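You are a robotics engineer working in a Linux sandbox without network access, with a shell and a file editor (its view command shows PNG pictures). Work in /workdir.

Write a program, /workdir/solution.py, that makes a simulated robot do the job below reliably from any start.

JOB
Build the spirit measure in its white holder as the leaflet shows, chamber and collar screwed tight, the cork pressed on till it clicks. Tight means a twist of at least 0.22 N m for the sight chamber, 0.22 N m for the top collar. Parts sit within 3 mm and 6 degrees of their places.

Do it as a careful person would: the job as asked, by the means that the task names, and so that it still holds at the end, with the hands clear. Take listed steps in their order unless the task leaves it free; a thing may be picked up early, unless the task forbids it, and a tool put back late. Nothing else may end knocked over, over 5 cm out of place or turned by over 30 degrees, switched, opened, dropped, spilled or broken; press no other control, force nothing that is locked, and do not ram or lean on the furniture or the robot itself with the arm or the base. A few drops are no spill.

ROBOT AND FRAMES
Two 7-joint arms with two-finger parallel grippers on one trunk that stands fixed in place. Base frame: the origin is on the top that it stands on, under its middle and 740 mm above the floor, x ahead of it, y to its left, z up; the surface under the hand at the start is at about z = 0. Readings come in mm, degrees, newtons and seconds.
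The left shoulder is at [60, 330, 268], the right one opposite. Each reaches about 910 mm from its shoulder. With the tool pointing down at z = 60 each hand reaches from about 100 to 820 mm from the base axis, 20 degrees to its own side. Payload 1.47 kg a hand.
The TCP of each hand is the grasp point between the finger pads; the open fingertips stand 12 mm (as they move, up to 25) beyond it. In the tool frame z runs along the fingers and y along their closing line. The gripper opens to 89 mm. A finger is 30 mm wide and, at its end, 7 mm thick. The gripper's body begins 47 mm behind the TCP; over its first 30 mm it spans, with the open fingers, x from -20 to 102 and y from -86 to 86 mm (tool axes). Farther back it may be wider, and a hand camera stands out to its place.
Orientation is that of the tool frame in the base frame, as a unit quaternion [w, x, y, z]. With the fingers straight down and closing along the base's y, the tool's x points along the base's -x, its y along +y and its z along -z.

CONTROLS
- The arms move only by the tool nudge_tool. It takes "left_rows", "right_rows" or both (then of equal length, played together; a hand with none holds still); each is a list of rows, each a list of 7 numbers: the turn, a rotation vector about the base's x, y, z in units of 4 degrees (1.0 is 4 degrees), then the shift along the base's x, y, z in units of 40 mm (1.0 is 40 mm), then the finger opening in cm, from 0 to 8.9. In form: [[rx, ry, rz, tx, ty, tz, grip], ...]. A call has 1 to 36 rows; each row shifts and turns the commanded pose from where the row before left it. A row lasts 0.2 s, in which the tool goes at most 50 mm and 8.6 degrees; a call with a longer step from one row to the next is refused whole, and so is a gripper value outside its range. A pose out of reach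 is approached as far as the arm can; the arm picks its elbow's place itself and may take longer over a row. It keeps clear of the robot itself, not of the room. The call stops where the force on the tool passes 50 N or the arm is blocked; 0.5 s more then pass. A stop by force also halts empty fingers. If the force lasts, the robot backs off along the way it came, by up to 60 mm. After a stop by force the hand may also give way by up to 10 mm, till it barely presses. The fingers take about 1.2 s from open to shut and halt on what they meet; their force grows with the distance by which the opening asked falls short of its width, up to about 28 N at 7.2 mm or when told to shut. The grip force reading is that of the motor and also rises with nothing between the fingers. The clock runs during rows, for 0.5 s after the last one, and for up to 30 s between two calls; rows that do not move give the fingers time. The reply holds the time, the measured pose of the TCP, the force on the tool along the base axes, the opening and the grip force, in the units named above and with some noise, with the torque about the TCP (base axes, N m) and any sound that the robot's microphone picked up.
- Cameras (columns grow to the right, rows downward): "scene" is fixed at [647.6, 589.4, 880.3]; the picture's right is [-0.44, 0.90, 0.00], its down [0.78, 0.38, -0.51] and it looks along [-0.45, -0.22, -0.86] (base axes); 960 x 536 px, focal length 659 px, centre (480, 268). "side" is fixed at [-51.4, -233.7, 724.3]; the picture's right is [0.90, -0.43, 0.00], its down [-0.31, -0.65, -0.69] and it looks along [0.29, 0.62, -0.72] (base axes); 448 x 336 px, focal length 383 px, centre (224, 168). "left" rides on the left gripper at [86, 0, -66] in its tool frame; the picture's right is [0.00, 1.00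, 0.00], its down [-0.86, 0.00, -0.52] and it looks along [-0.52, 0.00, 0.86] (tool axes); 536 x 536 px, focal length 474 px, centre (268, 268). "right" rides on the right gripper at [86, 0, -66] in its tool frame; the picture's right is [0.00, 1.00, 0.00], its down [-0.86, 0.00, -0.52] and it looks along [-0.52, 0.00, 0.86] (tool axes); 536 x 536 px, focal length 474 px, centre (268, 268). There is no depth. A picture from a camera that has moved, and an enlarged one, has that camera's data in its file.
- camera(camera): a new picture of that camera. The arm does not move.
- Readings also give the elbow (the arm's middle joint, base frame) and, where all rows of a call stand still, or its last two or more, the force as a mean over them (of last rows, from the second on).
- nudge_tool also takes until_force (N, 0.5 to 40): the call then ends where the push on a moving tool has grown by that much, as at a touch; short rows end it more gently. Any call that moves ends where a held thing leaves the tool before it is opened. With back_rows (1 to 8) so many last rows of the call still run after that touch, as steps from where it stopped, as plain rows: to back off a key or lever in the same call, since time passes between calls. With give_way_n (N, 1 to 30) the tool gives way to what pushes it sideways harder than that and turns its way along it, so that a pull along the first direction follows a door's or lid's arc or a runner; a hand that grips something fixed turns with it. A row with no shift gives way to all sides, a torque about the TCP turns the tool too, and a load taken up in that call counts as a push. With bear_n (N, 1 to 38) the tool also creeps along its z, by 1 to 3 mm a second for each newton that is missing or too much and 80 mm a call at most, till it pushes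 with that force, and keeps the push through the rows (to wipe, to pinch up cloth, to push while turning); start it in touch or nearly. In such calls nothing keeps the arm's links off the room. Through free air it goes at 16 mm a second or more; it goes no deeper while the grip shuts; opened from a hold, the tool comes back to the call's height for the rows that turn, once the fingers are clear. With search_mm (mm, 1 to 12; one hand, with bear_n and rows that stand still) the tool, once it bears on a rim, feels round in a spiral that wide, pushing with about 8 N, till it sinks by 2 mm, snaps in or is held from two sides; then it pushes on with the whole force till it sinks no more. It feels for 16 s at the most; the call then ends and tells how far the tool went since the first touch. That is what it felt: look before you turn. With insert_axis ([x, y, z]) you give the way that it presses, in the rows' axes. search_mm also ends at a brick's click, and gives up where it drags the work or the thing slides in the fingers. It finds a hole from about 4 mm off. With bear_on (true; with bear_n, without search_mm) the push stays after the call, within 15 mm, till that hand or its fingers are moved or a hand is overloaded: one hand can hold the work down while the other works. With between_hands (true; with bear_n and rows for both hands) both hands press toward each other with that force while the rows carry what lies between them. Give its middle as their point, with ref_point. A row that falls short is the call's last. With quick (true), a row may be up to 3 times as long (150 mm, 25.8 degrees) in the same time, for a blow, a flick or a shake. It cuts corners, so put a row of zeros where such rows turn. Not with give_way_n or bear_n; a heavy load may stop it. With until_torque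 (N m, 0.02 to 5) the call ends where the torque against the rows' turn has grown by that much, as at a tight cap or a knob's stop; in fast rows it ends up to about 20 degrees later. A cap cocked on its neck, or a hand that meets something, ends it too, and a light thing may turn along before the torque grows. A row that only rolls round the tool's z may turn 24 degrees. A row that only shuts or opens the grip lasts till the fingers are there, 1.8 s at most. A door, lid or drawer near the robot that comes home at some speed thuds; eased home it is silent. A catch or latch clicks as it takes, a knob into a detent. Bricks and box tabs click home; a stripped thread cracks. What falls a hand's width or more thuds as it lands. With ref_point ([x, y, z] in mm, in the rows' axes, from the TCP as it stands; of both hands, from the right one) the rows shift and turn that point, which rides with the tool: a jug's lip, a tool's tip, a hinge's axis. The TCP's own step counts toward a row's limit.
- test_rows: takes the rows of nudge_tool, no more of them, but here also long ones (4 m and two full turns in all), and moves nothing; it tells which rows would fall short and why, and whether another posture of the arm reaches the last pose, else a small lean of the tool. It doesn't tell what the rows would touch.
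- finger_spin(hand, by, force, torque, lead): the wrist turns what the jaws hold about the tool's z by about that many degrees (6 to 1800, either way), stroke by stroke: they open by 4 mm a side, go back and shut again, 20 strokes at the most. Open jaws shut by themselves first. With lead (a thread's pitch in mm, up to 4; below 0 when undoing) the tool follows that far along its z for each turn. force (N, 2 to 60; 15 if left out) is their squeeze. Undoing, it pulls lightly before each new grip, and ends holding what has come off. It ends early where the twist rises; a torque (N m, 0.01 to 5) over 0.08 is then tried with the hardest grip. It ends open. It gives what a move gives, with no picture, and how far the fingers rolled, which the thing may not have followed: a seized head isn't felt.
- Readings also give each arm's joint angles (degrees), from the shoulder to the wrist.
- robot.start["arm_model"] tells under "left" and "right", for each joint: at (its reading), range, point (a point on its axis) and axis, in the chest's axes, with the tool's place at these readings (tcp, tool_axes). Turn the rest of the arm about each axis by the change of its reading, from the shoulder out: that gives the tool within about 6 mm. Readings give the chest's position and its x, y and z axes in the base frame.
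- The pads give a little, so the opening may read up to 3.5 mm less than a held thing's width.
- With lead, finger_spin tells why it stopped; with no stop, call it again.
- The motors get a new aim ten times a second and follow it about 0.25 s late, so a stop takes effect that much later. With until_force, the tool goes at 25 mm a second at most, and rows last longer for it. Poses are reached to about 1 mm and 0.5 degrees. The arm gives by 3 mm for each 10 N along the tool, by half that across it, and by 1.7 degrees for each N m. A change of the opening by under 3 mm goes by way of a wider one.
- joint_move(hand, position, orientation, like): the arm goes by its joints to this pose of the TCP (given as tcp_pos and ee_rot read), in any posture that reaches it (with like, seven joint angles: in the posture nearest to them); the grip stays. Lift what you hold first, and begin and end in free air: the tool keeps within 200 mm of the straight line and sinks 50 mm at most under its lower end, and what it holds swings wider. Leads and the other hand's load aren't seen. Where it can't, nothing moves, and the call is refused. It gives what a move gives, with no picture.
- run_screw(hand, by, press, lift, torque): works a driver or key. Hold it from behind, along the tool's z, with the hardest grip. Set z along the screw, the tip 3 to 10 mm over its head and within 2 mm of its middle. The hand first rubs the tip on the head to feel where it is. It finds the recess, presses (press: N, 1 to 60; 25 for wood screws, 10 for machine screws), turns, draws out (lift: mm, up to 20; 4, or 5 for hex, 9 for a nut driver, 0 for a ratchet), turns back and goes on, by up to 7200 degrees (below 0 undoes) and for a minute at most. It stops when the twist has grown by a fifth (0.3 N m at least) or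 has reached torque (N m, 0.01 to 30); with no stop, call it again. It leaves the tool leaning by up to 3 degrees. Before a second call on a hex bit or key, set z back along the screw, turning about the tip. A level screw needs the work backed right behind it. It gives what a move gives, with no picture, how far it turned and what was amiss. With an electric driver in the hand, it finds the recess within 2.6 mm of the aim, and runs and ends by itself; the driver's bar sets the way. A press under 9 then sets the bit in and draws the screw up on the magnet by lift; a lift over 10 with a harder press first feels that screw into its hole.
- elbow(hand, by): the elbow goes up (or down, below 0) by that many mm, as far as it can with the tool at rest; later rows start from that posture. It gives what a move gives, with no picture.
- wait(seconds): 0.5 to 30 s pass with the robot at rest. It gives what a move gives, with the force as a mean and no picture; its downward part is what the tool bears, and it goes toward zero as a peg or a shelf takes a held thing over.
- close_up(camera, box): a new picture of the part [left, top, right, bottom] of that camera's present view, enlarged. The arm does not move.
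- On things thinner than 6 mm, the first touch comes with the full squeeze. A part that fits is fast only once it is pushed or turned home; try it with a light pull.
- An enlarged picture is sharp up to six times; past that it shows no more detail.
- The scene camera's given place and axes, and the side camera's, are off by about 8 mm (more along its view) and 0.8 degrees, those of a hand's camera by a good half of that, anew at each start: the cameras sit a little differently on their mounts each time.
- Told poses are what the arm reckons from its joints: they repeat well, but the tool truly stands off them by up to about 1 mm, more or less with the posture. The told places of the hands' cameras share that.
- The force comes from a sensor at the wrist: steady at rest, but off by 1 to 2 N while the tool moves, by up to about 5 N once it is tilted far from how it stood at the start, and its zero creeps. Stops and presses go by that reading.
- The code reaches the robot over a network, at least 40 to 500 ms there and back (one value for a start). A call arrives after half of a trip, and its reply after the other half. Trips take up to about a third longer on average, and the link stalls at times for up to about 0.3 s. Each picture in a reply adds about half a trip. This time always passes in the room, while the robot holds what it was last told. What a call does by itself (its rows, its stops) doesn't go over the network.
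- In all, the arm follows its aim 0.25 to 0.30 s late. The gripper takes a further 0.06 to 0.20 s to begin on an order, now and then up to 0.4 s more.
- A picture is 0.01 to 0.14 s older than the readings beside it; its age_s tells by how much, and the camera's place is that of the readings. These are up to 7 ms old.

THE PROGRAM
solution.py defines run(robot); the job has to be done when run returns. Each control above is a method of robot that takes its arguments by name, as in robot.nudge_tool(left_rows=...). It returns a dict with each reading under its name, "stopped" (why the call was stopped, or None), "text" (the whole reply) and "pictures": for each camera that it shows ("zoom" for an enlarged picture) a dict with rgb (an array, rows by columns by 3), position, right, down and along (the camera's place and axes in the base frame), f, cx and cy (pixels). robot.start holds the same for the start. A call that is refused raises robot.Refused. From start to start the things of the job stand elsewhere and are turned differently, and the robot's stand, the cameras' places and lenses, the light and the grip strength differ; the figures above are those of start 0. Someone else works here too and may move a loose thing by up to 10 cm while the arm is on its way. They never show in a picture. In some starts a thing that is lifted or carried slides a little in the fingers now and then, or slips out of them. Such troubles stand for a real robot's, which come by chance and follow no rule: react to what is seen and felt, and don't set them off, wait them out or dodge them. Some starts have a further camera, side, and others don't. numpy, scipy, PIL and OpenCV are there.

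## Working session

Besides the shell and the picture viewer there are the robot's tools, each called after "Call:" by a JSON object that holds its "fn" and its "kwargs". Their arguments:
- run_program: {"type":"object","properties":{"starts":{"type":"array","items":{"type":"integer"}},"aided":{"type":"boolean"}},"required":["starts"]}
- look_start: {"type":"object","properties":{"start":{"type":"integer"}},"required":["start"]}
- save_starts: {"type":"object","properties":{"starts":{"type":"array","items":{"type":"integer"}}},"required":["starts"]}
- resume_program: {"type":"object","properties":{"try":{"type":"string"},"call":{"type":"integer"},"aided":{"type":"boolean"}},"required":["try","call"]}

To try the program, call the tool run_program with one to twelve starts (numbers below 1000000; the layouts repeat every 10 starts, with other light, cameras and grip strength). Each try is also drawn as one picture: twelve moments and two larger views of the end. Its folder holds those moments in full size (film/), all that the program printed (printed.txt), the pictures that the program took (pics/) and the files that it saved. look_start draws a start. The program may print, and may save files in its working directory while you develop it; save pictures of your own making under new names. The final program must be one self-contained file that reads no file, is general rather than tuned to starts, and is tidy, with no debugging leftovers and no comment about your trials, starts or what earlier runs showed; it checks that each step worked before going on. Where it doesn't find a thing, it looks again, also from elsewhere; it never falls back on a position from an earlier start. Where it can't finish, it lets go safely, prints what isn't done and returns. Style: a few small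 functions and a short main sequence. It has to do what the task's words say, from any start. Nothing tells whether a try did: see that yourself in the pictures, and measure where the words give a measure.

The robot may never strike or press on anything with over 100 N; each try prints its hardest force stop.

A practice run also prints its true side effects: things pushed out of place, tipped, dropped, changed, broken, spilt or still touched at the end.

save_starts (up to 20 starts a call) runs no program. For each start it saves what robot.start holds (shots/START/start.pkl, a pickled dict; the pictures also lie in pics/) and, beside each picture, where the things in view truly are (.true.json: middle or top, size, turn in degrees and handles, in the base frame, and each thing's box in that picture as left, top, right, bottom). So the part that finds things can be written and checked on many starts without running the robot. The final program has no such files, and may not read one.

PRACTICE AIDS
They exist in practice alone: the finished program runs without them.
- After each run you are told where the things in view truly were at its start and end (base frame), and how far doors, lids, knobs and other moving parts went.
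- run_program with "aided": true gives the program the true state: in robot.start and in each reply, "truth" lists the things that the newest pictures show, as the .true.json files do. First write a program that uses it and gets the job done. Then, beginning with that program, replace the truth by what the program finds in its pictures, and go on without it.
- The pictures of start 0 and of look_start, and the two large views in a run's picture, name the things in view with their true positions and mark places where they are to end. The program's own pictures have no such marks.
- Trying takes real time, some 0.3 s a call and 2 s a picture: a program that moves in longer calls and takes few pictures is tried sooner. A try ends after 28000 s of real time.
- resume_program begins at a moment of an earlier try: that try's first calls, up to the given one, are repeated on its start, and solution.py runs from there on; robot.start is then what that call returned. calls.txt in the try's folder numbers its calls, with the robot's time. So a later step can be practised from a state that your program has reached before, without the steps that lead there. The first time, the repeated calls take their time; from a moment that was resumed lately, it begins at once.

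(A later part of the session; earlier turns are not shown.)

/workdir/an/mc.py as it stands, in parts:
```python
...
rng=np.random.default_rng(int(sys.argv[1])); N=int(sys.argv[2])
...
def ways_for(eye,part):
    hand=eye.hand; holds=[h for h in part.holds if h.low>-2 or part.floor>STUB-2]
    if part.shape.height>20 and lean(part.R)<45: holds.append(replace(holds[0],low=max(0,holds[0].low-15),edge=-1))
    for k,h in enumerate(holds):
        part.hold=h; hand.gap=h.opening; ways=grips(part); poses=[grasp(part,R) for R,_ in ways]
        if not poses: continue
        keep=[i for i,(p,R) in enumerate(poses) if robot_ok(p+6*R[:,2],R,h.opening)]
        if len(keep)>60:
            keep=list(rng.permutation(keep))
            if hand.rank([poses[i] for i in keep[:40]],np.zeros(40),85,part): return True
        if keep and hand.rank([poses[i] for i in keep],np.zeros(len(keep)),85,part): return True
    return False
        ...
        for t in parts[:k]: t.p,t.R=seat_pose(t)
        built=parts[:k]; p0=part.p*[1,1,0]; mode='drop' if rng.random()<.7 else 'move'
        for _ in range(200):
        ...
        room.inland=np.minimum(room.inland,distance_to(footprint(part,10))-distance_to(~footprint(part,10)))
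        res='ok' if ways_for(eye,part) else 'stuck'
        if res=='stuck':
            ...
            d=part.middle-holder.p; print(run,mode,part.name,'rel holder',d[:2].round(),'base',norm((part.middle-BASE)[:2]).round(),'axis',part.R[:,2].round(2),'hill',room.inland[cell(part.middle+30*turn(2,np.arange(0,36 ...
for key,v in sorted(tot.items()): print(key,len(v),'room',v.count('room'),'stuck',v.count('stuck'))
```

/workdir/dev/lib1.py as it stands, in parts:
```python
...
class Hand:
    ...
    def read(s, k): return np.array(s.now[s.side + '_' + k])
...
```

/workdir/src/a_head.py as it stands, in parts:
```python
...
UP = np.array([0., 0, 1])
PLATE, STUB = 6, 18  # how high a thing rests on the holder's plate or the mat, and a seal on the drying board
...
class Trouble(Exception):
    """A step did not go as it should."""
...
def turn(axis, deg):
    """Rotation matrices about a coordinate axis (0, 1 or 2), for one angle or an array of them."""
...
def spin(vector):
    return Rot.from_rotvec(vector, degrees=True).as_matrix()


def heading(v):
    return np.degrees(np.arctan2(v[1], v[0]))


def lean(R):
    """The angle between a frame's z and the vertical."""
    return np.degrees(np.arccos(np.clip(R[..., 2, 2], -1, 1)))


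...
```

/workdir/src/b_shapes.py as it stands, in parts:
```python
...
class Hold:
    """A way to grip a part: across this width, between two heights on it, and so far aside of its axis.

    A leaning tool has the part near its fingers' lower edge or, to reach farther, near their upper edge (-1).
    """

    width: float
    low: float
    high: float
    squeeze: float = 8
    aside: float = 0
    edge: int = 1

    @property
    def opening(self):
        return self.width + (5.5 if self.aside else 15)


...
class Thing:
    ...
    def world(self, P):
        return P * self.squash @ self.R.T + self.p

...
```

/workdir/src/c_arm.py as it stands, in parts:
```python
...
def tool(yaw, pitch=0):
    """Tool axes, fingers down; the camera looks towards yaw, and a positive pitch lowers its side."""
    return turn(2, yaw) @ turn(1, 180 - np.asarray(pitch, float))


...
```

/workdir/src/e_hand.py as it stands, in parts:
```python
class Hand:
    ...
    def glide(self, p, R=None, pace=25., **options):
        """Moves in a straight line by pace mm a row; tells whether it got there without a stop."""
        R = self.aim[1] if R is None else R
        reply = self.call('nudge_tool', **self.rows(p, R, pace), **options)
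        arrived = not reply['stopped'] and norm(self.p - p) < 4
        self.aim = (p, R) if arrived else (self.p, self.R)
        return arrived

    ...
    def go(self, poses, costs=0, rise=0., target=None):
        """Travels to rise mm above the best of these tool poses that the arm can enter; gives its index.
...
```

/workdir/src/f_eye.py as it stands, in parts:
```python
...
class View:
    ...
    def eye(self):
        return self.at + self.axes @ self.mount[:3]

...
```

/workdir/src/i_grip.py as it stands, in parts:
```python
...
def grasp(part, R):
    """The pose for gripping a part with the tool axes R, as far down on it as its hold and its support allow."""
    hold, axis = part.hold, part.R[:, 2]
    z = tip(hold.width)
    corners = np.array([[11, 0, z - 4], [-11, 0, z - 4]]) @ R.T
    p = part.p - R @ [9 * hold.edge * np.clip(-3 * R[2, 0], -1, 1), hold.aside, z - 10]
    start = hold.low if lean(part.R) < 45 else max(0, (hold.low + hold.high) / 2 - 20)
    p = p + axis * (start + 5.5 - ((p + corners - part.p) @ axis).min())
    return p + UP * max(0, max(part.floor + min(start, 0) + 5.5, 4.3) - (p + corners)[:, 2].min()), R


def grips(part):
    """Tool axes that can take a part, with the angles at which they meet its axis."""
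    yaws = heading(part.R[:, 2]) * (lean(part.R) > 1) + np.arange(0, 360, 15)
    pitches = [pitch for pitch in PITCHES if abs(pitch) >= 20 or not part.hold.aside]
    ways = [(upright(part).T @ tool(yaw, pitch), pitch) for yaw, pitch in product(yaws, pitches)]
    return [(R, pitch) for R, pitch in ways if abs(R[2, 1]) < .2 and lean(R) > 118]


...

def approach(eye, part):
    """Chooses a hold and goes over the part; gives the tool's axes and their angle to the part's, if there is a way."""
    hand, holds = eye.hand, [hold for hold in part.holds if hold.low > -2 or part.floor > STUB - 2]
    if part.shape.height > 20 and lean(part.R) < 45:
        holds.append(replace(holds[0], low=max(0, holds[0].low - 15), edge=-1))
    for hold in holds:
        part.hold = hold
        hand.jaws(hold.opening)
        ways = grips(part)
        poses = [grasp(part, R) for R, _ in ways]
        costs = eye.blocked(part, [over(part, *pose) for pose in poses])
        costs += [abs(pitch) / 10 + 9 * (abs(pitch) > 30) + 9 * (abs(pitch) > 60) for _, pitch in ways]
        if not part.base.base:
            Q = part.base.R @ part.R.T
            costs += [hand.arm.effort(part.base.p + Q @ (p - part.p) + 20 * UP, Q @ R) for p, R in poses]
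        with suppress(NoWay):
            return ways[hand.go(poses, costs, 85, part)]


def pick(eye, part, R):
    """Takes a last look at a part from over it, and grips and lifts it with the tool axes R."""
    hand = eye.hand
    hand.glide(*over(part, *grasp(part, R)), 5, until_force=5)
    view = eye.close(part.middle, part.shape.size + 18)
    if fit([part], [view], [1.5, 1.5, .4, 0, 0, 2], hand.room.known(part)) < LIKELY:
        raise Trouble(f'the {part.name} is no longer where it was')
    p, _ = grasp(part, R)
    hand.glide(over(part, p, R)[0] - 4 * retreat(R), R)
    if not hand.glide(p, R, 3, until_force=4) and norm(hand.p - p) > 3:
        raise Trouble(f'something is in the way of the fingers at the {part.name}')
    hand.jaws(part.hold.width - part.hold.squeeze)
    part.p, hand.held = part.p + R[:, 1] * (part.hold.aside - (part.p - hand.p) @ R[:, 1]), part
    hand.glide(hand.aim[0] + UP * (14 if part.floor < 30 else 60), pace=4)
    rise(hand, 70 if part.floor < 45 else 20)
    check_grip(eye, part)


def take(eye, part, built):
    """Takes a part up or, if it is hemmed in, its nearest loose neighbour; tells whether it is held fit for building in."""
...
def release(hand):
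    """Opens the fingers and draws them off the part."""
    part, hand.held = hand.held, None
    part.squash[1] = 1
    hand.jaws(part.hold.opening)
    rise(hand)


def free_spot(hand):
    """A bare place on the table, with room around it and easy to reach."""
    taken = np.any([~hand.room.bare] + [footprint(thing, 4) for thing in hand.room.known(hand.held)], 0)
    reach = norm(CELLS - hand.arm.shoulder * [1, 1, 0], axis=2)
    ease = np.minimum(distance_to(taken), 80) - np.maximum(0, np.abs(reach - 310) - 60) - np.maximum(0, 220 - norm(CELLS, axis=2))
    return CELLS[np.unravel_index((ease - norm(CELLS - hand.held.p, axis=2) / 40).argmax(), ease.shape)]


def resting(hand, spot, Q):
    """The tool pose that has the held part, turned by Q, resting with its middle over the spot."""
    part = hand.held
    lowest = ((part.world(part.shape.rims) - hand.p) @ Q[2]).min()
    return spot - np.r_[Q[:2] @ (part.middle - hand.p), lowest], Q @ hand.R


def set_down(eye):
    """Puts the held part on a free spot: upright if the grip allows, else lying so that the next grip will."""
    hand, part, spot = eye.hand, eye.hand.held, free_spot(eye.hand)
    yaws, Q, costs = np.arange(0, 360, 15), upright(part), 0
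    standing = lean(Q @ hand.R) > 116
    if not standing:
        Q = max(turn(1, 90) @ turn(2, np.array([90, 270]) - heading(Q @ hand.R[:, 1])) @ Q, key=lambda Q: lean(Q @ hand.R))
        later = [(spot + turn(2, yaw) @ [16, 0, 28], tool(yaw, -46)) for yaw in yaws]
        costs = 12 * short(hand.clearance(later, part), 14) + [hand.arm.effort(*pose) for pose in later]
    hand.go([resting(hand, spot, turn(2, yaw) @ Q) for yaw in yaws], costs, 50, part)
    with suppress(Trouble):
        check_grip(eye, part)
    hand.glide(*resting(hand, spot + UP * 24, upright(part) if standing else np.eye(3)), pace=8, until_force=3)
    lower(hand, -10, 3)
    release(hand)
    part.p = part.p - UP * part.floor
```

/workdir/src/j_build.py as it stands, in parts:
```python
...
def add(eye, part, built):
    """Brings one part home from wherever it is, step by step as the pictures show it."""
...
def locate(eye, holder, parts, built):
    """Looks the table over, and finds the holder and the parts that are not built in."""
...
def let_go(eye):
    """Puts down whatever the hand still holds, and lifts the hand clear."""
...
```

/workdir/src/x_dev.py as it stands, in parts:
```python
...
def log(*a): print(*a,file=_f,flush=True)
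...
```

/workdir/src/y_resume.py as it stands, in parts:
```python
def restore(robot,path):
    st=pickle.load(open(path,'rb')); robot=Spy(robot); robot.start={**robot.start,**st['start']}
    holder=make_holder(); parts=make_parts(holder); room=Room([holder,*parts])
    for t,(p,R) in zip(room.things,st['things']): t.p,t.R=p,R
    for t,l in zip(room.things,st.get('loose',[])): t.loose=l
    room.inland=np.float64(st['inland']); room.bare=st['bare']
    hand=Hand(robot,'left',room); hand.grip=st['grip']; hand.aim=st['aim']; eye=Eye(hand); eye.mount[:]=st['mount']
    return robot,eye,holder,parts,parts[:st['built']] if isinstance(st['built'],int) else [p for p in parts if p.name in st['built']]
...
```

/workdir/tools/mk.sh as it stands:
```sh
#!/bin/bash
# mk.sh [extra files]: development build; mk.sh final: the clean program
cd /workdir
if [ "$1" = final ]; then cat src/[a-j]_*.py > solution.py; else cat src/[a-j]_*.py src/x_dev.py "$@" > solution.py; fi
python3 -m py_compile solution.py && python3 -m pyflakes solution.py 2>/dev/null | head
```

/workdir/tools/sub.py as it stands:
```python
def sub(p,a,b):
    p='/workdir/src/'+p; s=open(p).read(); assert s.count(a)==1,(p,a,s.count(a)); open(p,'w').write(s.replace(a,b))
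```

```bash
cd /workdir && cp -r src old/src_v5 && cat tools/sub.py && cat an/s0.py | head -30 && python3 - <<'E'
exec(open('/workdir/tools/sub.py').read())
sub('b_shapes.py','''    A leaning tool has the part near its fingers' lower edge or, to reach farther, near their upper edge (-1).
''','''    A leaning tool has the part near its fingers' lower edge or, to reach farther, near their upper edge (-1).
    A part that lies close along something can be taken by its ends instead.
''')
sub('b_shapes.py','''    edge: int = 1
''','''    edge: int = 1
    ends: bool = False
''')
sub('i_grip.py','''    start = hold.low if lean(part.R) < 45 else max(0, (hold.low + hold.high) / 2 - 20)
    p = p + axis * (start + 5.5 - ((p + corners - part.p) @ axis).min())
''','''    start = hold.low if lean(part.R) < 45 else max(0, (hold.low + hold.high) / 2 - 20)
    p = p + axis * (hold.width / 2 if hold.ends else start + 5.5 - ((p + corners - part.p) @ axis).min())
''')
sub('i_grip.py','''    yaws = heading(part.R[:, 2]) * (lean(part.R) > 1) + np.arange(0, 360, 15)
''','''    if part.hold.ends:
        return [(tool(heading(part.R[:, 2]) + yaw, pitch), 90) for yaw, pitch in product((90, 270), range(-60, 61, 15))]
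    yaws = heading(part.R[:, 2]) * (lean(part.R) > 1) + np.arange(0, 360, 15)
''')
sub('i_grip.py','''def approach(eye, part):
    """Chooses a hold and goes over the part; gives the tool's axes and their angle to the part's, if there is a way."""
    hand, holds = eye.hand, [hold for hold in part.holds if hold.low > -2 or part.floor > STUB - 2]
    if part.shape.height > 20 and lean(part.R) < 45:
        holds.append(replace(holds[0], low=max(0, holds[0].low - 15), edge=-1))
    for hold in holds:
''','''def holds_for(part):
    """The holds that suit a part as it is now, followed by makeshift ones that only serve to fetch it."""
    holds, height = [hold for hold in part.holds if hold.low > -2 or part.floor > STUB - 2], part.shape.height
    if height > 20 and lean(part.R) < 45:
        holds.append(replace(holds[0], low=max(0, holds[0].low - 15), edge=-1))
    elif height > 20 and lean(part.R) < 135:
        holds += [replace(holds[0], edge=-1), replace(holds[0], width=height, ends=True), replace(holds[0], width=height, ends=True, edge=-1)]
    return holds


def approach(eye, part):
    """Chooses a hold and goes over the part; gives the tool's axes and their angle to the part's, if there is a way."""
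    hand = eye.hand
    for hold in holds_for(part):
''')
E
python3 - <<'E'
s=open('/workdir/an/mc.py').read()
s=s.replace("""hand=eye.hand; holds=[h for h in part.holds if h.low>-2 or part.floor>STUB-2]
    if part.shape.height>20 and lean(part.R)<45: holds.append(replace(holds[0],low=max(0,holds[0].low-15),edge=-1))""","hand=eye.hand; holds=holds_for(part)")
s=s.replace("85,part): return True","85,part): return k+1")
s=s.replace("res='ok' if ways_for(eye,part) else 'stuck'","w=ways_for(eye,part); res=f'ok{w}' if w else 'stuck'")
s=s.replace("print(key,len(v),'room'","print(key,len(v),[v.count(f'ok{k}') for k in range(1,7)],'room'")
s=s.replace("mode='drop' if rng.random()<.7 else 'move'","mode='drop'")
open('/workdir/an/mc.py','w').write(s)
E
tools/mk.sh; (time OMP_NUM_THREADS=1 python3 an/mc.py 1 25 > /tmp/mc1.txt 2>&1) 2>&1 | grep real & OMP_NUM_THREADS=1 python3 an/mc.py 2 25 > /tmp/mc2.txt 2>&1; wait; cat /tmp/mc1.txt /tmp/mc2.txt
```

```text
def sub(p,a,b):
    p='/workdir/src/'+p; s=open(p).read(); assert s.count(a)==1,(p,a,s.count(a)); open(p,'w').write(s.replace(a,b))
import pickle,glob,sys,time
exec(''.join(open(f).read() for f in sorted(glob.glob('/workdir/src/[a-j]_*.py'))))
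np.set_printoptions(precision=2,suppress=True,linewidth=200)
NAMES={'valve body':'valve body','spring':'valve spring','plunger':'plunger','lower seal':'chamber seal','upper seal':'chamber seal','sight chamber':'sight chamber','top collar':'top collar','size ring':'size ring','cork':'bottle cork'}
class FH:
    def __init__(s,gap): s.gap=gap
    def stands(s,p,R): s.p,s.R=p,R
def load(s):
    D=pickle.load(open(f'/workdir/runs/018_start{s}/survey.pkl','rb')); mount=np.zeros(6)
    views=[View(d[0],FH(d[2]),mount) for d in D]; T={}
    for d in D:
        for t in d[1]: T[(t['name'],tuple(t['centre']))]=t
    return views,list(T.values())
real	1m32.406s
036_start110 drop sight chamber rel holder [-57.  -4.] base 190.0 axis [ 0.  0. -1.] hill -20.0
038_start123 drop cork rel holder [-59.  48.] base 203.0 axis [ 0.  0. -1.] hill -39.0
035_start114 drop cork rel holder [-65.  -5.] base 185.0 axis [ 0.09 -0.99 -0.09] hill -25.0
036_start116 drop plunger rel holder [-56.  14.] base 208.0 axis [0.84 0.54 0.  ] hill -43.0
036_start116 drop size ring rel holder [-67.  -5.] base 190.0 axis [0. 0. 1.] hill -61.0
036_start117 drop spring rel holder [-30.  65.] base 254.0 axis [0.22 0.98 0.  ] hill -4.0
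036_start119 drop plunger rel holder [ 76. 263.] base 462.0 axis [-0.48  0.88  0.  ] hill 10.0
('drop', 'cork') 23 [19, 0, 2, 0, 0, 0] room 0 stuck 2
('drop', 'lower seal') 22 [21, 0, 0, 0, 0, 0] room 1 stuck 0
('drop', 'plunger') 21 [14, 0, 2, 1, 0, 0] room 2 stuck 2
('drop', 'sight chamber') 38 [33, 0, 4, 0, 0, 0] room 0 stuck 1
('drop', 'size ring') 26 [25, 0, 0, 0, 0, 0] room 0 stuck 1
('drop', 'spring') 27 [23, 0, 1, 0, 0, 0] room 2 stuck 1
('drop', 'top collar') 32 [31, 0, 1, 0, 0, 0] room 0 stuck 0
('drop', 'upper seal') 29 [29, 0, 0, 0, 0, 0] room 0 stuck 0
('drop', 'valve body') 32 [30, 0, 2, 0, 0, 0] room 0 stuck 0
038_start121 drop plunger rel holder [-52.   9.] base 233.0 axis [-0.44  0.9   0.  ] hill -66.0
038_start123 drop plunger rel holder [ 29. -68.] base 337.0 axis [-0.11 -0.99  0.  ] hill -53.0
035_start114 drop cork rel holder [-58.  24.] base 189.0 axis [ 0. -0. -1.] hill -27.0
038_start118 drop plunger rel holder [-52. -25.] base 215.0 axis [-0.64  0.77  0.  ] hill -90.0
036_start119 drop top collar rel holder [-66.   9.] base 196.0 axis [-0.44 -0.82 -0.37] hill -50.0
('drop', 'cork') 28 [23, 0, 3, 1, 0, 0] room 0 stuck 1
('drop', 'lower seal') 27 [26, 0, 0, 0, 0, 0] room 1 stuck 0
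('drop', 'plunger') 30 [16, 0, 7, 1, 0, 0] room 3 stuck 3
('drop', 'sight chamber') 26 [25, 0, 1, 0, 0, 0] room 0 stuck 0
('drop', 'size ring') 33 [33, 0, 0, 0, 0, 0] room 0 stuck 0
('drop', 'spring') 26 [19, 0, 6, 0, 0, 0] room 1 stuck 0
('drop', 'top collar') 26 [24, 0, 1, 0, 0, 0] room 0 stuck 1
('drop', 'upper seal') 24 [24, 0, 0, 0, 0, 0] room 0 stuck 0
('drop', 'valve body') 30 [28, 0, 1, 0, 0, 0] room 1 stuck 0
```

```bash
cd /workdir && python3 - <<'E'
exec(open('/workdir/tools/sub.py').read())
sub('i_grip.py','''[replace(holds[0], edge=-1), replace(holds[0], width=height, ends=True), replace(holds[0], width=height, ends=True, edge=-1)]''','''[replace(holds[0], width=height, edge=edge, ends=True) for edge in (1, -1)]''')
sub('i_grip.py','''    part.p, hand.held = part.p + R[:, 1] * (part.hold.aside - (part.p - hand.p) @ R[:, 1]), part
''','''    off = (part.world(UP * part.shape.height / 2) - hand.p) @ R[:, 1]
    part.p, hand.held = part.p + R[:, 1] * (part.hold.aside - off), part
''')
sub('i_grip.py','''        Q = max(turn(1, 90) @ turn(2, np.array([90, 270]) - heading(Q @ hand.R[:, 1])) @ Q, key=lambda Q: lean(Q @ hand.R))
''','''        laid = turn(1, 90) @ turn(2, np.array([90, 270]) - heading(Q @ hand.R[:, 1])) @ Q
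        Q = turn(2, -heading(part.R[:, 2])) if part.hold.ends else max(laid, key=lambda Q: lean(Q @ hand.R))
''')
E
cat tools/mkres.sh src/y_resume.py; grep -l "lean=9[0-9]\.\|lean=8[0-9]\." runs/03[568]*/log.txt | head -20; for r in runs/036* runs/038*; do echo $r; grep -h "FIT inspect" $r/log.txt | awk '{print}' | grep -E "lean=(8|9|10|11)[0-9]\." | sed 's/.*\] \([a-z ]*\) v[0-9]*/\1/' | cut -c1-90 | head -3; done
```

```text
#!/bin/bash
# mkres.sh run call nparts : resume build that adds the next nparts parts (with locate after a setback)
cat > /workdir/ex/res.py <<F
def experiment(robot):
    robot,eye,holder,parts,built=restore(robot,'/workdir/runs/$1/state_$2.pkl'); goal=len(built)+$3
    for k in range(${4:-3}):
        try:
            if k or ${5:-0}: eye.hand.whim=k; locate(eye,holder,parts,built)
            for part in (part for part in parts if part not in built):
                if part.p is None: raise Trouble(f'the {part.name} was not found')
                add(eye,part,built); built.append(part)
                if len(built)>=goal: return
        except Trouble as why:
            print('Setback:',why); let_go(eye)
F
/workdir/tools/mk.sh src/y_resume.py ex/res.py

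def restore(robot,path):
    st=pickle.load(open(path,'rb')); robot=Spy(robot); robot.start={**robot.start,**st['start']}
    holder=make_holder(); parts=make_parts(holder); room=Room([holder,*parts])
    for t,(p,R) in zip(room.things,st['things']): t.p,t.R=p,R
    for t,l in zip(room.things,st.get('loose',[])): t.loose=l
    room.inland=np.float64(st['inland']); room.bare=st['bare']
    hand=Hand(robot,'left',room); hand.grip=st['grip']; hand.aim=st['aim']; eye=Eye(hand); eye.mount[:]=st['mount']
    return robot,eye,holder,parts,parts[:st['built']] if isinstance(st['built'],int) else [p for p in parts if p.name in st['built']]
def truth(eye,name):
    r=eye.hand.robot.camera(camera='left'); log('  TRUTH',[(np.round(x['centre'],1).tolist(),x.get('tilt')) for x in r.get('truth',[]) if x['name']==name])
def run(robot):
    try: experiment(robot)
    except Exception: log(traceback.format_exc())
    log(f"END t={DEV['t']:.0f} real={time.time()-_T0:.0f} calls={DEV['calls']}")
runs/035_start111/log.txt
runs/036_start117/log.txt
runs/036_start118/log.txt
runs/038_start120/log.txt
runs/038_start30/log.txt
runs/036_start110
runs/036_start112
runs/036_start116
runs/036_start117
spring m=0.55 p=[252.8 416.4   7.6] d=[-0.4  0.4  0.1] lean=90.7 yaw=-89 ERR=[-0.2  0.4  0
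spring m=0.56 p=[253.  416.1   7.6] d=[ 0.2 -0.2 -0.2] lean=90.6 yaw=-89 ERR=[-0.   0.1  0
spring m=0.55 p=[252.8 416.1   7.5] d=[-0.2  0.  -0.2] lean=90.6 yaw=-89 ERR=[-0.2  0.2  0
runs/036_start118
spring m=0.25 p=[162.9 345.7   4.9] d=[ 4.9 11.7  4.9] lean=87.2 yaw=-164 ERR=[ 70.5 -85.8
spring m=0.31 p=[134.4 628.7   8.7] d=[19.1 -8.7  1.2] lean=95.1 yaw=84 ERR=[ 25.6 211.1  
spring m=0.22 p=[317.  480.4  10.1] d=[-23.7 -14.2  -3.4] lean=94.2 yaw=158 ERR=[226.   73
runs/036_start119
runs/038_start118
runs/038_start120
sight chamber m=0.13 p=[322.8 355.2  29.4] d=[16.8 51.2 23.4] lean=92.3 yaw=72 ERR=[ 65.6 
sight chamber m=0.15 p=[280.  297.   24.6] d=[ 18.7 -25.   -0.6] lean=90.1 yaw=-110 ERR=[ 
sight chamber m=0.14 p=[325.5 339.1  27. ] d=[ -7.9 -67.2   1.8] lean=90.9 yaw=-102 ERR=[ 
runs/038_start121
runs/038_start122
runs/038_start123
runs/038_start30
valve body m=0.57 p=[259.1 309.6  12.8] d=[-0.6  1.8  1.4] lean=81.7 yaw=9 ERR=[ 0.7  0.2 
valve body m=0.57 p=[259.  309.1  13.3] d=[-0.1 -0.6 -1.2] lean=81.5 yaw=11 ERR=[ 0.7 -0.4
valve body m=0.51 p=[258.7 308.9  13.5] d=[-0.3 -0.2 -0.9] lean=81.9 yaw=9 ERR=[ 0.2 -0.5 
```

```bash
cd /workdir && grep -n -E "^(ADD|LOCATE|SET_DOWN|TAKE)" runs/036_start117/log.txt | head -20; ls runs/036_start117/state_*; grep -n -E "^(ADD|LOCATE|SET_DOWN|TAKE)" runs/036_start110/log.txt | head -20
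```

```text
4:LOCATE holder call 3 t=5 real=4
82:ADD valve body call 90 t=186 real=277
109:ADD spring call 114 t=232 real=336
116:LOCATE holder call 116 t=236 real=340
157:ADD spring call 156 t=313 real=443
164:LOCATE holder call 158 t=321 real=449
202:ADD spring call 198 t=402 real=557
209:LOCATE holder call 200 t=410 real=563
253:ADD spring call 246 t=504 real=698
266:SET_DOWN  call 258 t=527 real=723
290:SET_DOWN  call 281 t=560 real=769
327:ADD plunger call 315 t=609 real=842
354:ADD lower seal call 339 t=645 real=885
383:ADD sight chamber call 365 t=680 real=934
415:ADD upper seal call 394 t=812 real=1115
444:ADD top collar call 420 t=846 real=1156
454:LOCATE holder call 426 t=854 real=1165
504:ADD top collar call 482 t=950 real=1286
536:ADD size ring call 511 t=1080 real=1543
562:ADD cork call 534 t=1113 real=1615
runs/036_start117/state_114.pkl
runs/036_start117/state_116.pkl
runs/036_start117/state_156.pkl
runs/036_start117/state_158.pkl
runs/036_start117/state_198.pkl
runs/036_start117/state_200.pkl
runs/036_start117/state_246.pkl
runs/036_start117/state_3.pkl
runs/036_start117/state_315.pkl
runs/036_start117/state_339.pkl
runs/036_start117/state_365.pkl
runs/036_start117/state_394.pkl
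runs/036_start117/state_420.pkl
runs/036_start117/state_426.pkl
runs/036_start117/state_482.pkl
runs/036_start117/state_511.pkl
runs/036_start117/state_534.pkl
runs/036_start117/state_90.pkl
3:LOCATE holder call 2 t=4 real=4
80:ADD valve body call 89 t=179 real=274
109:ADD spring call 115 t=222 real=328
136:ADD plunger call 139 t=254 real=371
163:ADD lower seal call 163 t=286 real=413
191:ADD sight chamber call 189 t=317 real=454
223:ADD upper seal call 218 t=429 real=589
252:ADD top collar call 245 t=460 real=638
286:ADD size ring call 276 t=586 real=825
314:ADD cork call 301 t=618 real=867
```

```bash
cd /workdir && cat > ex/ends.py <<'F'
_hf=holds_for; FORCE=set()
def holds_for(part):
    h=_hf(part)
    if part.name in FORCE and h[-1].ends: FORCE.discard(part.name); log('  FORCED ENDS'); return h[-2:]
    return h
def topple(eye,part,built):
    hand=eye.hand; take(eye,part,built); spot=free_spot(hand)
    Qs=[turn(2,y)@spin(hand.R[:,1]*s*58) for y in range(0,360,30) for s in (1,-1)]
    hand.go([resting(hand,spot,Q) for Q in Qs],0,50,part); hand.glide(*resting(hand,spot+UP*4,np.eye(3)),pace=8,until_force=3)
    release(hand); part.p=None
def experiment(robot):
    robot,eye,holder,parts,built=restore(robot,'/workdir/runs/036_start110/state_139.pkl')
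    for k in (2,4,8): topple(eye,parts[k],built); FORCE.add(parts[k].name); parts[k].p=None; locate(eye,holder,parts,built) if k<8 else 0
    for k in range(5):
        try:
            eye.hand.whim=k; locate(eye,holder,parts,built)
            for part in (part for part in parts if part not in built):
                if part.p is None: raise Trouble(f'the {part.name} was not found')
                add(eye,part,built); built.append(part)
            return
        except Trouble as why:
            print('Setback:',why); let_go(eye)
F
tools/mk.sh src/y_resume.py ex/ends.py
```

```text
(no output)
```

Call:
{"fn": "resume_program", "kwargs": {"try": "036_start110", "call": 139, "aided": true}}

```text
start 110: the program ran to its end; ended at 1300 s after 589 calls; force stops 0; side effects: none; picture: runs/043_start110/film.png
truly, at the start (base frame, mm): valve body middle [121.0, 202.0, 30.0], turned -70.0 degrees; valve spring middle [196.0, 595.0, 13.0], turned -118.0 degrees; plunger middle [147.0, 558.0, 25.0], turned 119.0 degrees; chamber seal middle [318.0, 580.0, 21.0], turned -3.0 degrees; chamber seal middle [314.0, 500.0, 21.0], turned -3.0 degrees; size ring middle [389.0, 370.0, 6.0], turned -146.0 degrees; sight chamber middle [221.0, 296.0, 34.0], turned -58.0 degrees; top collar middle [97.0, 79.0, 27.0], turned 56.0 degrees; bottle cork middle [216.0, 356.0, 13.0], turned -73.0 degrees; shaker mat middle [255.0, -15.0, 3.0], turned -90.0 degrees; linen organiser middle [152.0, 860.0, 18.0], turned -180.0 degrees; small shaker middle [250.0, -203.0, 68.0], turned -90.0 degrees; shaker leaflet middle [559.0, -230.0, 133.0], turned -90.0 degrees; measure leaflet middle [611.0, 313.0, 133.0], turned -89.0 degrees; divider middle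 [380.0, 695.0, 34.0], turned 180.0 degrees
truly, at the end (base frame, mm): valve body middle [312.0, 350.0, 36.0], turned -89.0 degrees; chamber seal middle [305.0, 350.0, 49.0], turned -47.0 degrees; chamber seal middle [305.0, 350.0, 105.0], turned 26.0 degrees; size ring middle [305.0, 350.0, 134.0], turned 169.0 degrees; sight chamber middle [305.0, 350.0, 86.0], turned -75.0 degrees; top collar middle [305.0, 350.0, 135.0], turned 80.0 degrees; bottle cork middle [305.0, 350.0, 153.0], turned -43.0 degrees; drying board middle [356.0, 537.0, 16.0], turned -93.0 degrees; measure leaflet middle [611.0, 313.0, 133.0], turned -89.0 degrees; grip block middle [335.0, -430.0, 61.0], turned -90.0 degrees; mixing ball middle [335.0, -508.0, 26.0], turned 0.0 degrees; shaker tray middle [285.0, -430.0, 7.0], turned -90.0 degrees; divider middle [380.0, 695.0, 34.0], turned 180.0 degrees; divider rest middle [380.0, 695.0, 10.0], turned 180.0 degrees; neck seal middle [335.0, -352.0, 9.0], turned 0.0 degrees; shaker mat middle [255.0, -15.0, 3.0], turned -90.0 degrees
Setback: the plunger is no longer where it was
Setback: the cork is no longer where it was
```

```bash
cd /workdir && grep -v "^    #" runs/043_start110/log.txt | grep -v "SEARCH\|FIT inspect\|FIT sight\|LOWER" | cut -c1-200 | head -120
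```

```text
TAKE plunger call 0 t=0 real=202
PICK plunger call 4 t=259 real=206
  FIT pick plunger v1 m=0.65 p=[147.3 558.5   0.3] d=[ 0.4 -0.4  0.3] lean=0.0 yaw=0 ERR=[0.3 0.5 0.3] tilt=0
  FIT check_grip plunger v2 m=0.61 p=[149.7 562.9  83.2] d=[-0. -0. -0.] lean=0.9 yaw=-0 ERR=[0.1 0.  0.2] tilt=0
LOCATE holder call 19 t=281 real=225
REVIEW plunger call 47 t=314 real=260
  FIT seen_on_measure[0.23,0.21,0.24] plunger v3 m=0.24 p=[304.6 355.4  62.7] d=[-1.4  5.5  3.6] lean=3.9 yaw=-176 ERR=[ 22.7 153.7  78.7] tilt=90
  FIT seen_on_measure[0.47,0.47,0.49,0.5,0.51,0.53,0.48,0.46,0.52,0.49,0.5,0.49,0.54,0.51,0.52,0.52,0.5,0.51] spring v5 m=0.54 p=[305.1 349.9  52.4] d=[-1.2  0.1  0.4] lean=2.0 yaw=-60 ERR=[-0.4 -0.3 
TAKE sight chamber call 56 t=345 real=302
PICK sight chamber call 59 t=355 real=309
  FIT pick sight chamber v9 m=0.63 p=[221.2 296.4   0.3] d=[-0.3 -0.2  0.3] lean=0.0 yaw=0 ERR=[0.2 0.4 0.3] tilt=0
  FIT check_grip sight chamber v10 m=0.60 p=[231.5 293.1  83.3] d=[-0.  0. -0.] lean=0.1 yaw=-0 ERR=[-0.5  0.1  0.3] tilt=0
LOCATE holder call 74 t=379 real=337
REVIEW plunger call 102 t=412 real=369
  FIT seen_on_measure[0.24,0.24,0.21] plunger v11 m=0.21 p=[303.8 351.6  61.1] d=[-1.5  1.7  2.7] lean=1.1 yaw=-60 ERR=[ 22.  151.1  77.1] tilt=90
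  FIT seen_on_measure[0.51,0.47,0.48,0.52,0.51,0.49,0.45,0.45,0.49,0.5,0.47,0.51,0.54,0.52,0.53,0.54,0.5,0.53] spring v13 m=0.54 p=[306.6 350.1  52.6] d=[0.2 0.3 0.6] lean=1.3 yaw=103 ERR=[0.3 0.  0.6
TAKE cork call 115 t=455 real=424
PICK cork call 118 t=464 real=431
  FIT pick cork v19 m=0.72 p=[215.9 355.7  -0. ] d=[-0.5 -0.8 -0. ] lean=0.0 yaw=0 ERR=[-0.1 -0.3 -0. ] tilt=0
  FIT check_grip cork v20 m=0.68 p=[232.1 363.6  82.3] d=[ 0. -0.  0.] lean=0.4 yaw=-0 ERR=[ 0.1 -0.5  0.3] tilt=0
LOCATE holder call 134 t=488 real=458
REVIEW plunger call 162 t=520 real=482
  FIT seen_on_measure[0.25,0.22,0.28] plunger v21 m=0.28 p=[303.6 355.3  60.9] d=[-2.8  5.3  2.3] lean=12.2 yaw=103 ERR=[ 22.4 150.1  76.4] tilt=90
  FIT seen_on_measure[0.52,0.53,0.53,0.48,0.51,0.49,0.48,0.48,0.51,0.5,0.52,0.47,0.53,0.5,0.53,0.49,0.49,0.51] spring v23 m=0.53 p=[306.7 350.4  51.9] d=[ 0.4  0.6 -0.1] lean=0.9 yaw=89 ERR=[ 0.5  0.4
ADD plunger call 177 t=562 real=534
TAKE plunger call 177 t=562 real=534
  FORCED ENDS
PICK plunger call 180 t=572 real=539
  FIT pick plunger v29 m=0.69 p=[262.4 186.1   8.7] d=[-0.6  0.6 -0.1] lean=89.5 yaw=42 ERR=[ 0.8  0.5 -0.1] tilt=90
  FIT check_grip plunger v30 m=0.69 p=[266.7 178.4  92.1] d=[ 0.  -0.1  0.1] lean=89.6 yaw=7 ERR=[ 0.   0.9 -0.8] tilt=90
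SET_DOWN  call 188 t=582 real=547
  FIT check_grip plunger v31 m=0.73 p=[354.5 114.8  58.4] d=[ 0.  -0.1  0. ] lean=89.7 yaw=2 ERR=[-0.9  0.3 -0.5] tilt=90
TAKE plunger call 197 t=595 real=556
PICK plunger call 202 t=602 real=560
  FIT pick plunger v32 m=0.22 p=[353.7 118.4   9. ] d=[ 2.6 -1.7  0.1] lean=89.7 yaw=-3 ERR=[-5.1  7.7  0.1] tilt=90
  TROUBLE in pick: the plunger is no longer where it was
  TROUBLE in take: the plunger is no longer where it was
  TROUBLE in add: the plunger is no longer where it was
LET_GO  call 204 t=606 real=562
LOCATE holder call 205 t=607 real=563
  JUMP [0.8 0.2 0.5]
REVIEW plunger call 234 t=642 real=590
  FIT seen_on_measure[0.33,0.24,0.33] plunger v33 m=0.33 p=[304.6 344.1  55.1] d=[-2.  -6.3 -2.7] lean=8.8 yaw=89 ERR=[-74.2 223.7  70.8] tilt=90
  FIT seen_on_measure[0.54,0.53,0.56,0.53,0.56,0.54,0.46,0.49,0.51,0.52,0.53,0.53,0.56,0.57,0.54,0.54,0.52,0.54] spring v35 m=0.57 p=[306.6 350.9  52.6] d=[0.3 1.1 0.6] lean=2.5 yaw=-161 ERR=[0.2 0.4 
ADD plunger call 250 t=682 real=637
TAKE plunger call 250 t=682 real=637
PICK plunger call 253 t=693 real=641
  FIT pick plunger v41 m=0.68 p=[358.  109.8   9.3] d=[-0.8 -0.2  0.4] lean=89.8 yaw=31 ERR=[-0.5 -1.4  0.4] tilt=90
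  FIT check_grip plunger v42 m=0.70 p=[374.8 119.5  91.1] d=[ 0.  0. -0.] lean=90.0 yaw=108 ERR=[ 0.3 -0.7  0. ] tilt=90
SET_DOWN  call 261 t=704 real=648
  FIT check_grip plunger v43 m=0.71 p=[294.3 141.4  43.7] d=[-0.1 -0.   0. ] lean=0.4 yaw=91 ERR=[ 0.4 -0.7 -0.3] tilt=0
TAKE plunger call 272 t=719 real=660
PICK plunger call 276 t=724 real=663
  FIT pick plunger v44 m=0.65 p=[294.5 165.7   0.4] d=[ 0.2 -0.3  0.4] lean=0.3 yaw=91 ERR=[ 0.5 -1.1  0.4] tilt=0
  FIT check_grip plunger v45 m=0.65 p=[292.7 165.5  83.6] d=[-0.1 -0.  -0.1] lean=1.2 yaw=91 ERR=[-0.8 -1.3 -1.4] tilt=0
PUT_ON plunger call 284 t=736 real=670
  FIT check_grip plunger v46 m=0.63 p=[306.2 350.7 108.7] d=[-0. -0. -0.] lean=0.3 yaw=121 ERR=[ 0.2 -1.4 -1.3] tilt=1
  FIT check_grip plunger v47 m=0.66 p=[305.8 349.1  86.2] d=[-0. -0. -0.] lean=0.3 yaw=121 ERR=[-0.3 -1.7 -0.8] tilt=1
  FIT measure[0.68,0.68] plunger v49 m=0.68 p=[307.2 350.9  58.3] d=[0.1 0.4 0.3] lean=0.2 yaw=121 ERR=[ 0.1 -0.   0.3] tilt=0
ADD lower seal call 295 t=749 real=682
TAKE lower seal call 295 t=749 real=682
PICK lower seal call 298 t=753 real=684
  FIT pick lower seal v50 m=0.72 p=[319.8 579.3  17.6] d=[ 0.7 -0.2 -0.4] lean=0.0 yaw=0 ERR=[ 1.8 -0.7 -0.4] tilt=0
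  FIT check_grip lower seal v51 m=0.68 p=[319.6 579.1 102.3] d=[-0.  0.  0.] lean=0.3 yaw=-45 ERR=[0.6 0.1 0.3] tilt=0
PUT_ON lower seal call 306 t=763 real=691
  FIT check_grip lower seal v52 m=0.68 p=[305.9 349.6 138.5] d=[0. 0. 0.] lean=0.2 yaw=-90 ERR=[ 0.9 -0.4  0.5] tilt=0
  FIT check_grip lower seal v53 m=0.59 p=[305.8 349.9  73.9] d=[0. 0. 0.] lean=0.3 yaw=-90 ERR=[ 0.8 -0.1 -0.1] tilt=1
  FIT check_grip lower seal v55 m=0.55 p=[306.  348.5  62.8] d=[-0. -0. -0.] lean=0.4 yaw=-90 ERR=[ 1.  -1.4 -0.2] tilt=0
  FIT check_grip lower seal v56 m=0.52 p=[306.6 348.8  60.3] d=[0. 0. 0.] lean=0.1 yaw=-90 ERR=[ 0.6 -1.2  0.3] tilt=0
  FIT check_grip lower seal v57 m=0.49 p=[306.3 348.9  52.2] d=[-0.   0.  -0.1] lean=1.5 yaw=-90 ERR=[ 0.3 -1.2  0.2] tilt=0
  FIT check_grip lower seal v58 m=0.49 p=[306.3 348.8  52.1] d=[-0.   0.   0.1] lean=1.5 yaw=-90 ERR=[ 0.3 -1.2  0.1] tilt=0
  FIT measure[0.62,0.63] lower seal v59 m=0.63 p=[306.3 348.9  45.2] d=[-0.2 -0.1 -0.8] lean=0.1 yaw=-90 ERR=[ 0.3 -1.1 -0.8] tilt=0
ADD sight chamber call 321 t=782 real=710
TAKE sight chamber call 321 t=782 real=710
  FORCED ENDS
PICK sight chamber call 324 t=787 real=712
  FIT pick sight chamber v60 m=0.54 p=[364.  222.8  19.3] d=[-0.4  0.2  0.1] lean=89.9 yaw=42 ERR=[0.6 0.2 0.3] tilt=90
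  FIT check_grip sight chamber v61 m=0.54 p=[369.9 217.8 102.4] d=[-0.2  0.2 -0. ] lean=89.9 yaw=126 ERR=[-0.3 -0.1  0.5] tilt=90
SET_DOWN  call 332 t=799 real=722
  FIT check_grip sight chamber v62 m=0.57 p=[271.1 150.6  68.8] d=[ 0. -0. -0.] lean=90.1 yaw=129 ERR=[ 0.6 -0.3  0.7] tilt=90
TAKE sight chamber call 341 t=811 real=735
PICK sight chamber call 347 t=819 real=740
  FIT pick sight chamber v63 m=0.53 p=[268.3 155.2  17.9] d=[ 0.1 -0.1 -1.4] lean=90.1 yaw=128 ERR=[ 0.7  0.3 -1.2] tilt=90
  JUMP [ 0.1 -0.3 -0.9]
  FIT check_grip sight chamber v64 m=0.52 p=[299.4 172.7  93.1] d=[ 0. -0. -0.] lean=90.0 yaw=122 ERR=[ 0.7 -0.1 -0.9] tilt=90
SET_DOWN  call 355 t=830 real=749
  FIT check_grip sight chamber v65 m=0.65 p=[308.6 168.9  48. ] d=[-0.  0. -0.] lean=0.2 yaw=166 ERR=[-0.3 -0.1 -0. ] tilt=0
TAKE sight chamber call 366 t=846 real=766
PICK sight chamber call 368 t=849 real=768
  FIT pick sight chamber v66 m=0.63 p=[296.3 171.4   0.3] d=[ 0.3 -0.4  0.3] lean=0.0 yaw=166 ERR=[ 0.3 -0.6  0.3] tilt=0
  FIT check_grip sight chamber v67 m=0.64 p=[296.1 171.4  84.2] d=[-0.  0. -0.] lean=0.3 yaw=166 ERR=[-0.1 -0.5  0.2] tilt=0
PUT_ON sight chamber call 376 t=860 real=777
  FIT check_grip sight chamber v68 m=0.65 p=[306.3 349.1 138.2] d=[-0.  0.  0.] lean=0.3 yaw=-164 ERR=[ 0.5 -0.9  0.2] tilt=0
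  FIT check_grip sight chamber v69 m=0.64 p=[305.9 349.3  74. ] d=[ 0. -0. -0.] lean=0.3 yaw=-164 ERR=[ 0.1 -0.7 -0. ] tilt=0
  FIT measure[0.64,0.64] sight chamber v71 m=0.64 p=[306.  349.7  61.3] d=[-0.2  0.6  0.3] lean=0.1 yaw=-164 ERR=[ 0.  -0.4  0.3] tilt=0
SCREW sight chamber call 387 t=875 real=793
  FIT measure[0.64,0.64] sight chamber v72 m=0.64 p=[305.7 350.7  52. ] d=[-0.4  1.6 -0. ] lean=0.2 yaw=-164 ERR=[ 0.6  0.7 -0. ] tilt=0
ADD upper seal call 393 t=956 real=867
TAKE upper seal call 393 t=956 real=868
PICK upper seal call 396 t=962 real=871
  FIT pick upper seal v73 m=0.74 p=[314.1 499.5  17.6] d=[-0.9 -1.1 -0.4] lean=0.0 yaw=0 ERR=[ 0.1 -0.5 -0.4] tilt=0
  FIT check_grip upper seal v74 m=0.59 p=[314.8 500.  104.1] d=[0. 0. 0.] lean=2.3 yaw=-150 ERR=[0.7 0.1 1.1] tilt=2
  SLID upper seal [ 1.2  0.1 -2.2] 2.2
PUT_ON upper seal call 404 t=972 real=878
  FIT check_grip upper seal v75 m=0.59 p=[305.9 350.5 150.1] d=[0. 0. 0.] lean=0.2 yaw=-120 ERR=[0.9 0.5 1.1] tilt=1
  FIT check_grip upper seal v76 m=0.64 p=[305.5 350.8 127.5] d=[ 0. -0.  0.] lean=0.3 yaw=-120 ERR=[0.5 0.8 0.5] tilt=1
  FIT check_grip upper seal v78 m=0.62 p=[305.3 350.1 116.9] d=[0. 0. 0.] lean=0.2 yaw=-120 ERR=[1.3 0.1 0.9] tilt=1
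  FIT check_grip upper seal v79 m=0.60 p=[305.6 350.5 114.3] d=[0. 0. 0.] lean=0.1 yaw=-120 ERR=[0.6 0.5 1.3] tilt=1
  FIT check_grip upper seal v80 m=0.59 p=[305.5 350.2 107.9] d=[-0. -0. -0.] lean=0.2 yaw=-120 ERR=[0.5 0.2 0.9] tilt=1
  FIT measure[0.62,0.62] upper seal v81 m=0.62 p=[304.7 349.5 101.5] d=[-0.6 -0.5 -0.4] lean=0.6 yaw=-120 ERR=[-0.3 -0.5 -0.5] tilt=0
ADD top collar call 419 t=988 real=897
TAKE top collar call 419 t=988 real=897
PICK top collar call 423 t=992 real=900
  FIT pick top collar v82 m=0.70 p=[96.1 77.3  0.2] d=[-0.6 -0.5  0.2] lean=0.0 yaw=-0 ERR=[-0.9 -1.7  0.2] tilt=0
  FIT check_grip top collar v83 m=0.73 p=[111.8  86.6  82.4] d=[0. 0. 0.] lean=0.1 yaw=-0 ERR=[-0.2 -0.4  0.4] tilt=0
PUT_ON top collar call 431 t=1004 real=909
  FIT check_grip top collar v84 m=0.67 p=[308.  355.5 149.2] d=[0. 0. 0.] lean=0.3 yaw=30 ERR=[ 0.2 -0.5  1.2] tilt=0
  FIT check_grip top collar v85 m=0.69 p=[305.9 349.9 128.7] d=[ 0. -0. -0.] lean=0.2 yaw=30 ERR=[-0.2 -1.   0.7] tilt=0
  FIT measure[0.69,0.69] top collar v87 m=0.69 p=[305.4 348.5 116.7] d=[ 0.4 -1.  -0.3] lean=0.1 yaw=30 ERR=[-0.6 -1.5 -0.3] tilt=0
SCREW top collar call 443 t=1017 real=923
```

```bash
cd /workdir && tools/mk.sh && cat tools/sum.sh
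```

```text
#!/bin/bash
# sum.sh run_dir: key events
for d in "$@"; do echo "== $d"; 
grep -aE "SLID|TROUBLE|REFUSED|^PRESS|^LET_GO|^LOCATE|^SET_DOWN|^END|Traceback|Error|MOUNT| OFF " $d/log.txt | cut -c1-170
grep -aE "FIT" $d/log.txt | awk '{for(i=1;i<=NF;i++) if($i ~ /^m=/){m=substr($i,3); if(m+0<0.47) print}}' | cut -c1-170
grep -aE "^    #" $d/log.txt | grep -aE "thud|crack|blocked|left the tool|passed|50 N" | cut -c1-200
cat $d/printed.txt | cut -c1-200
done
```

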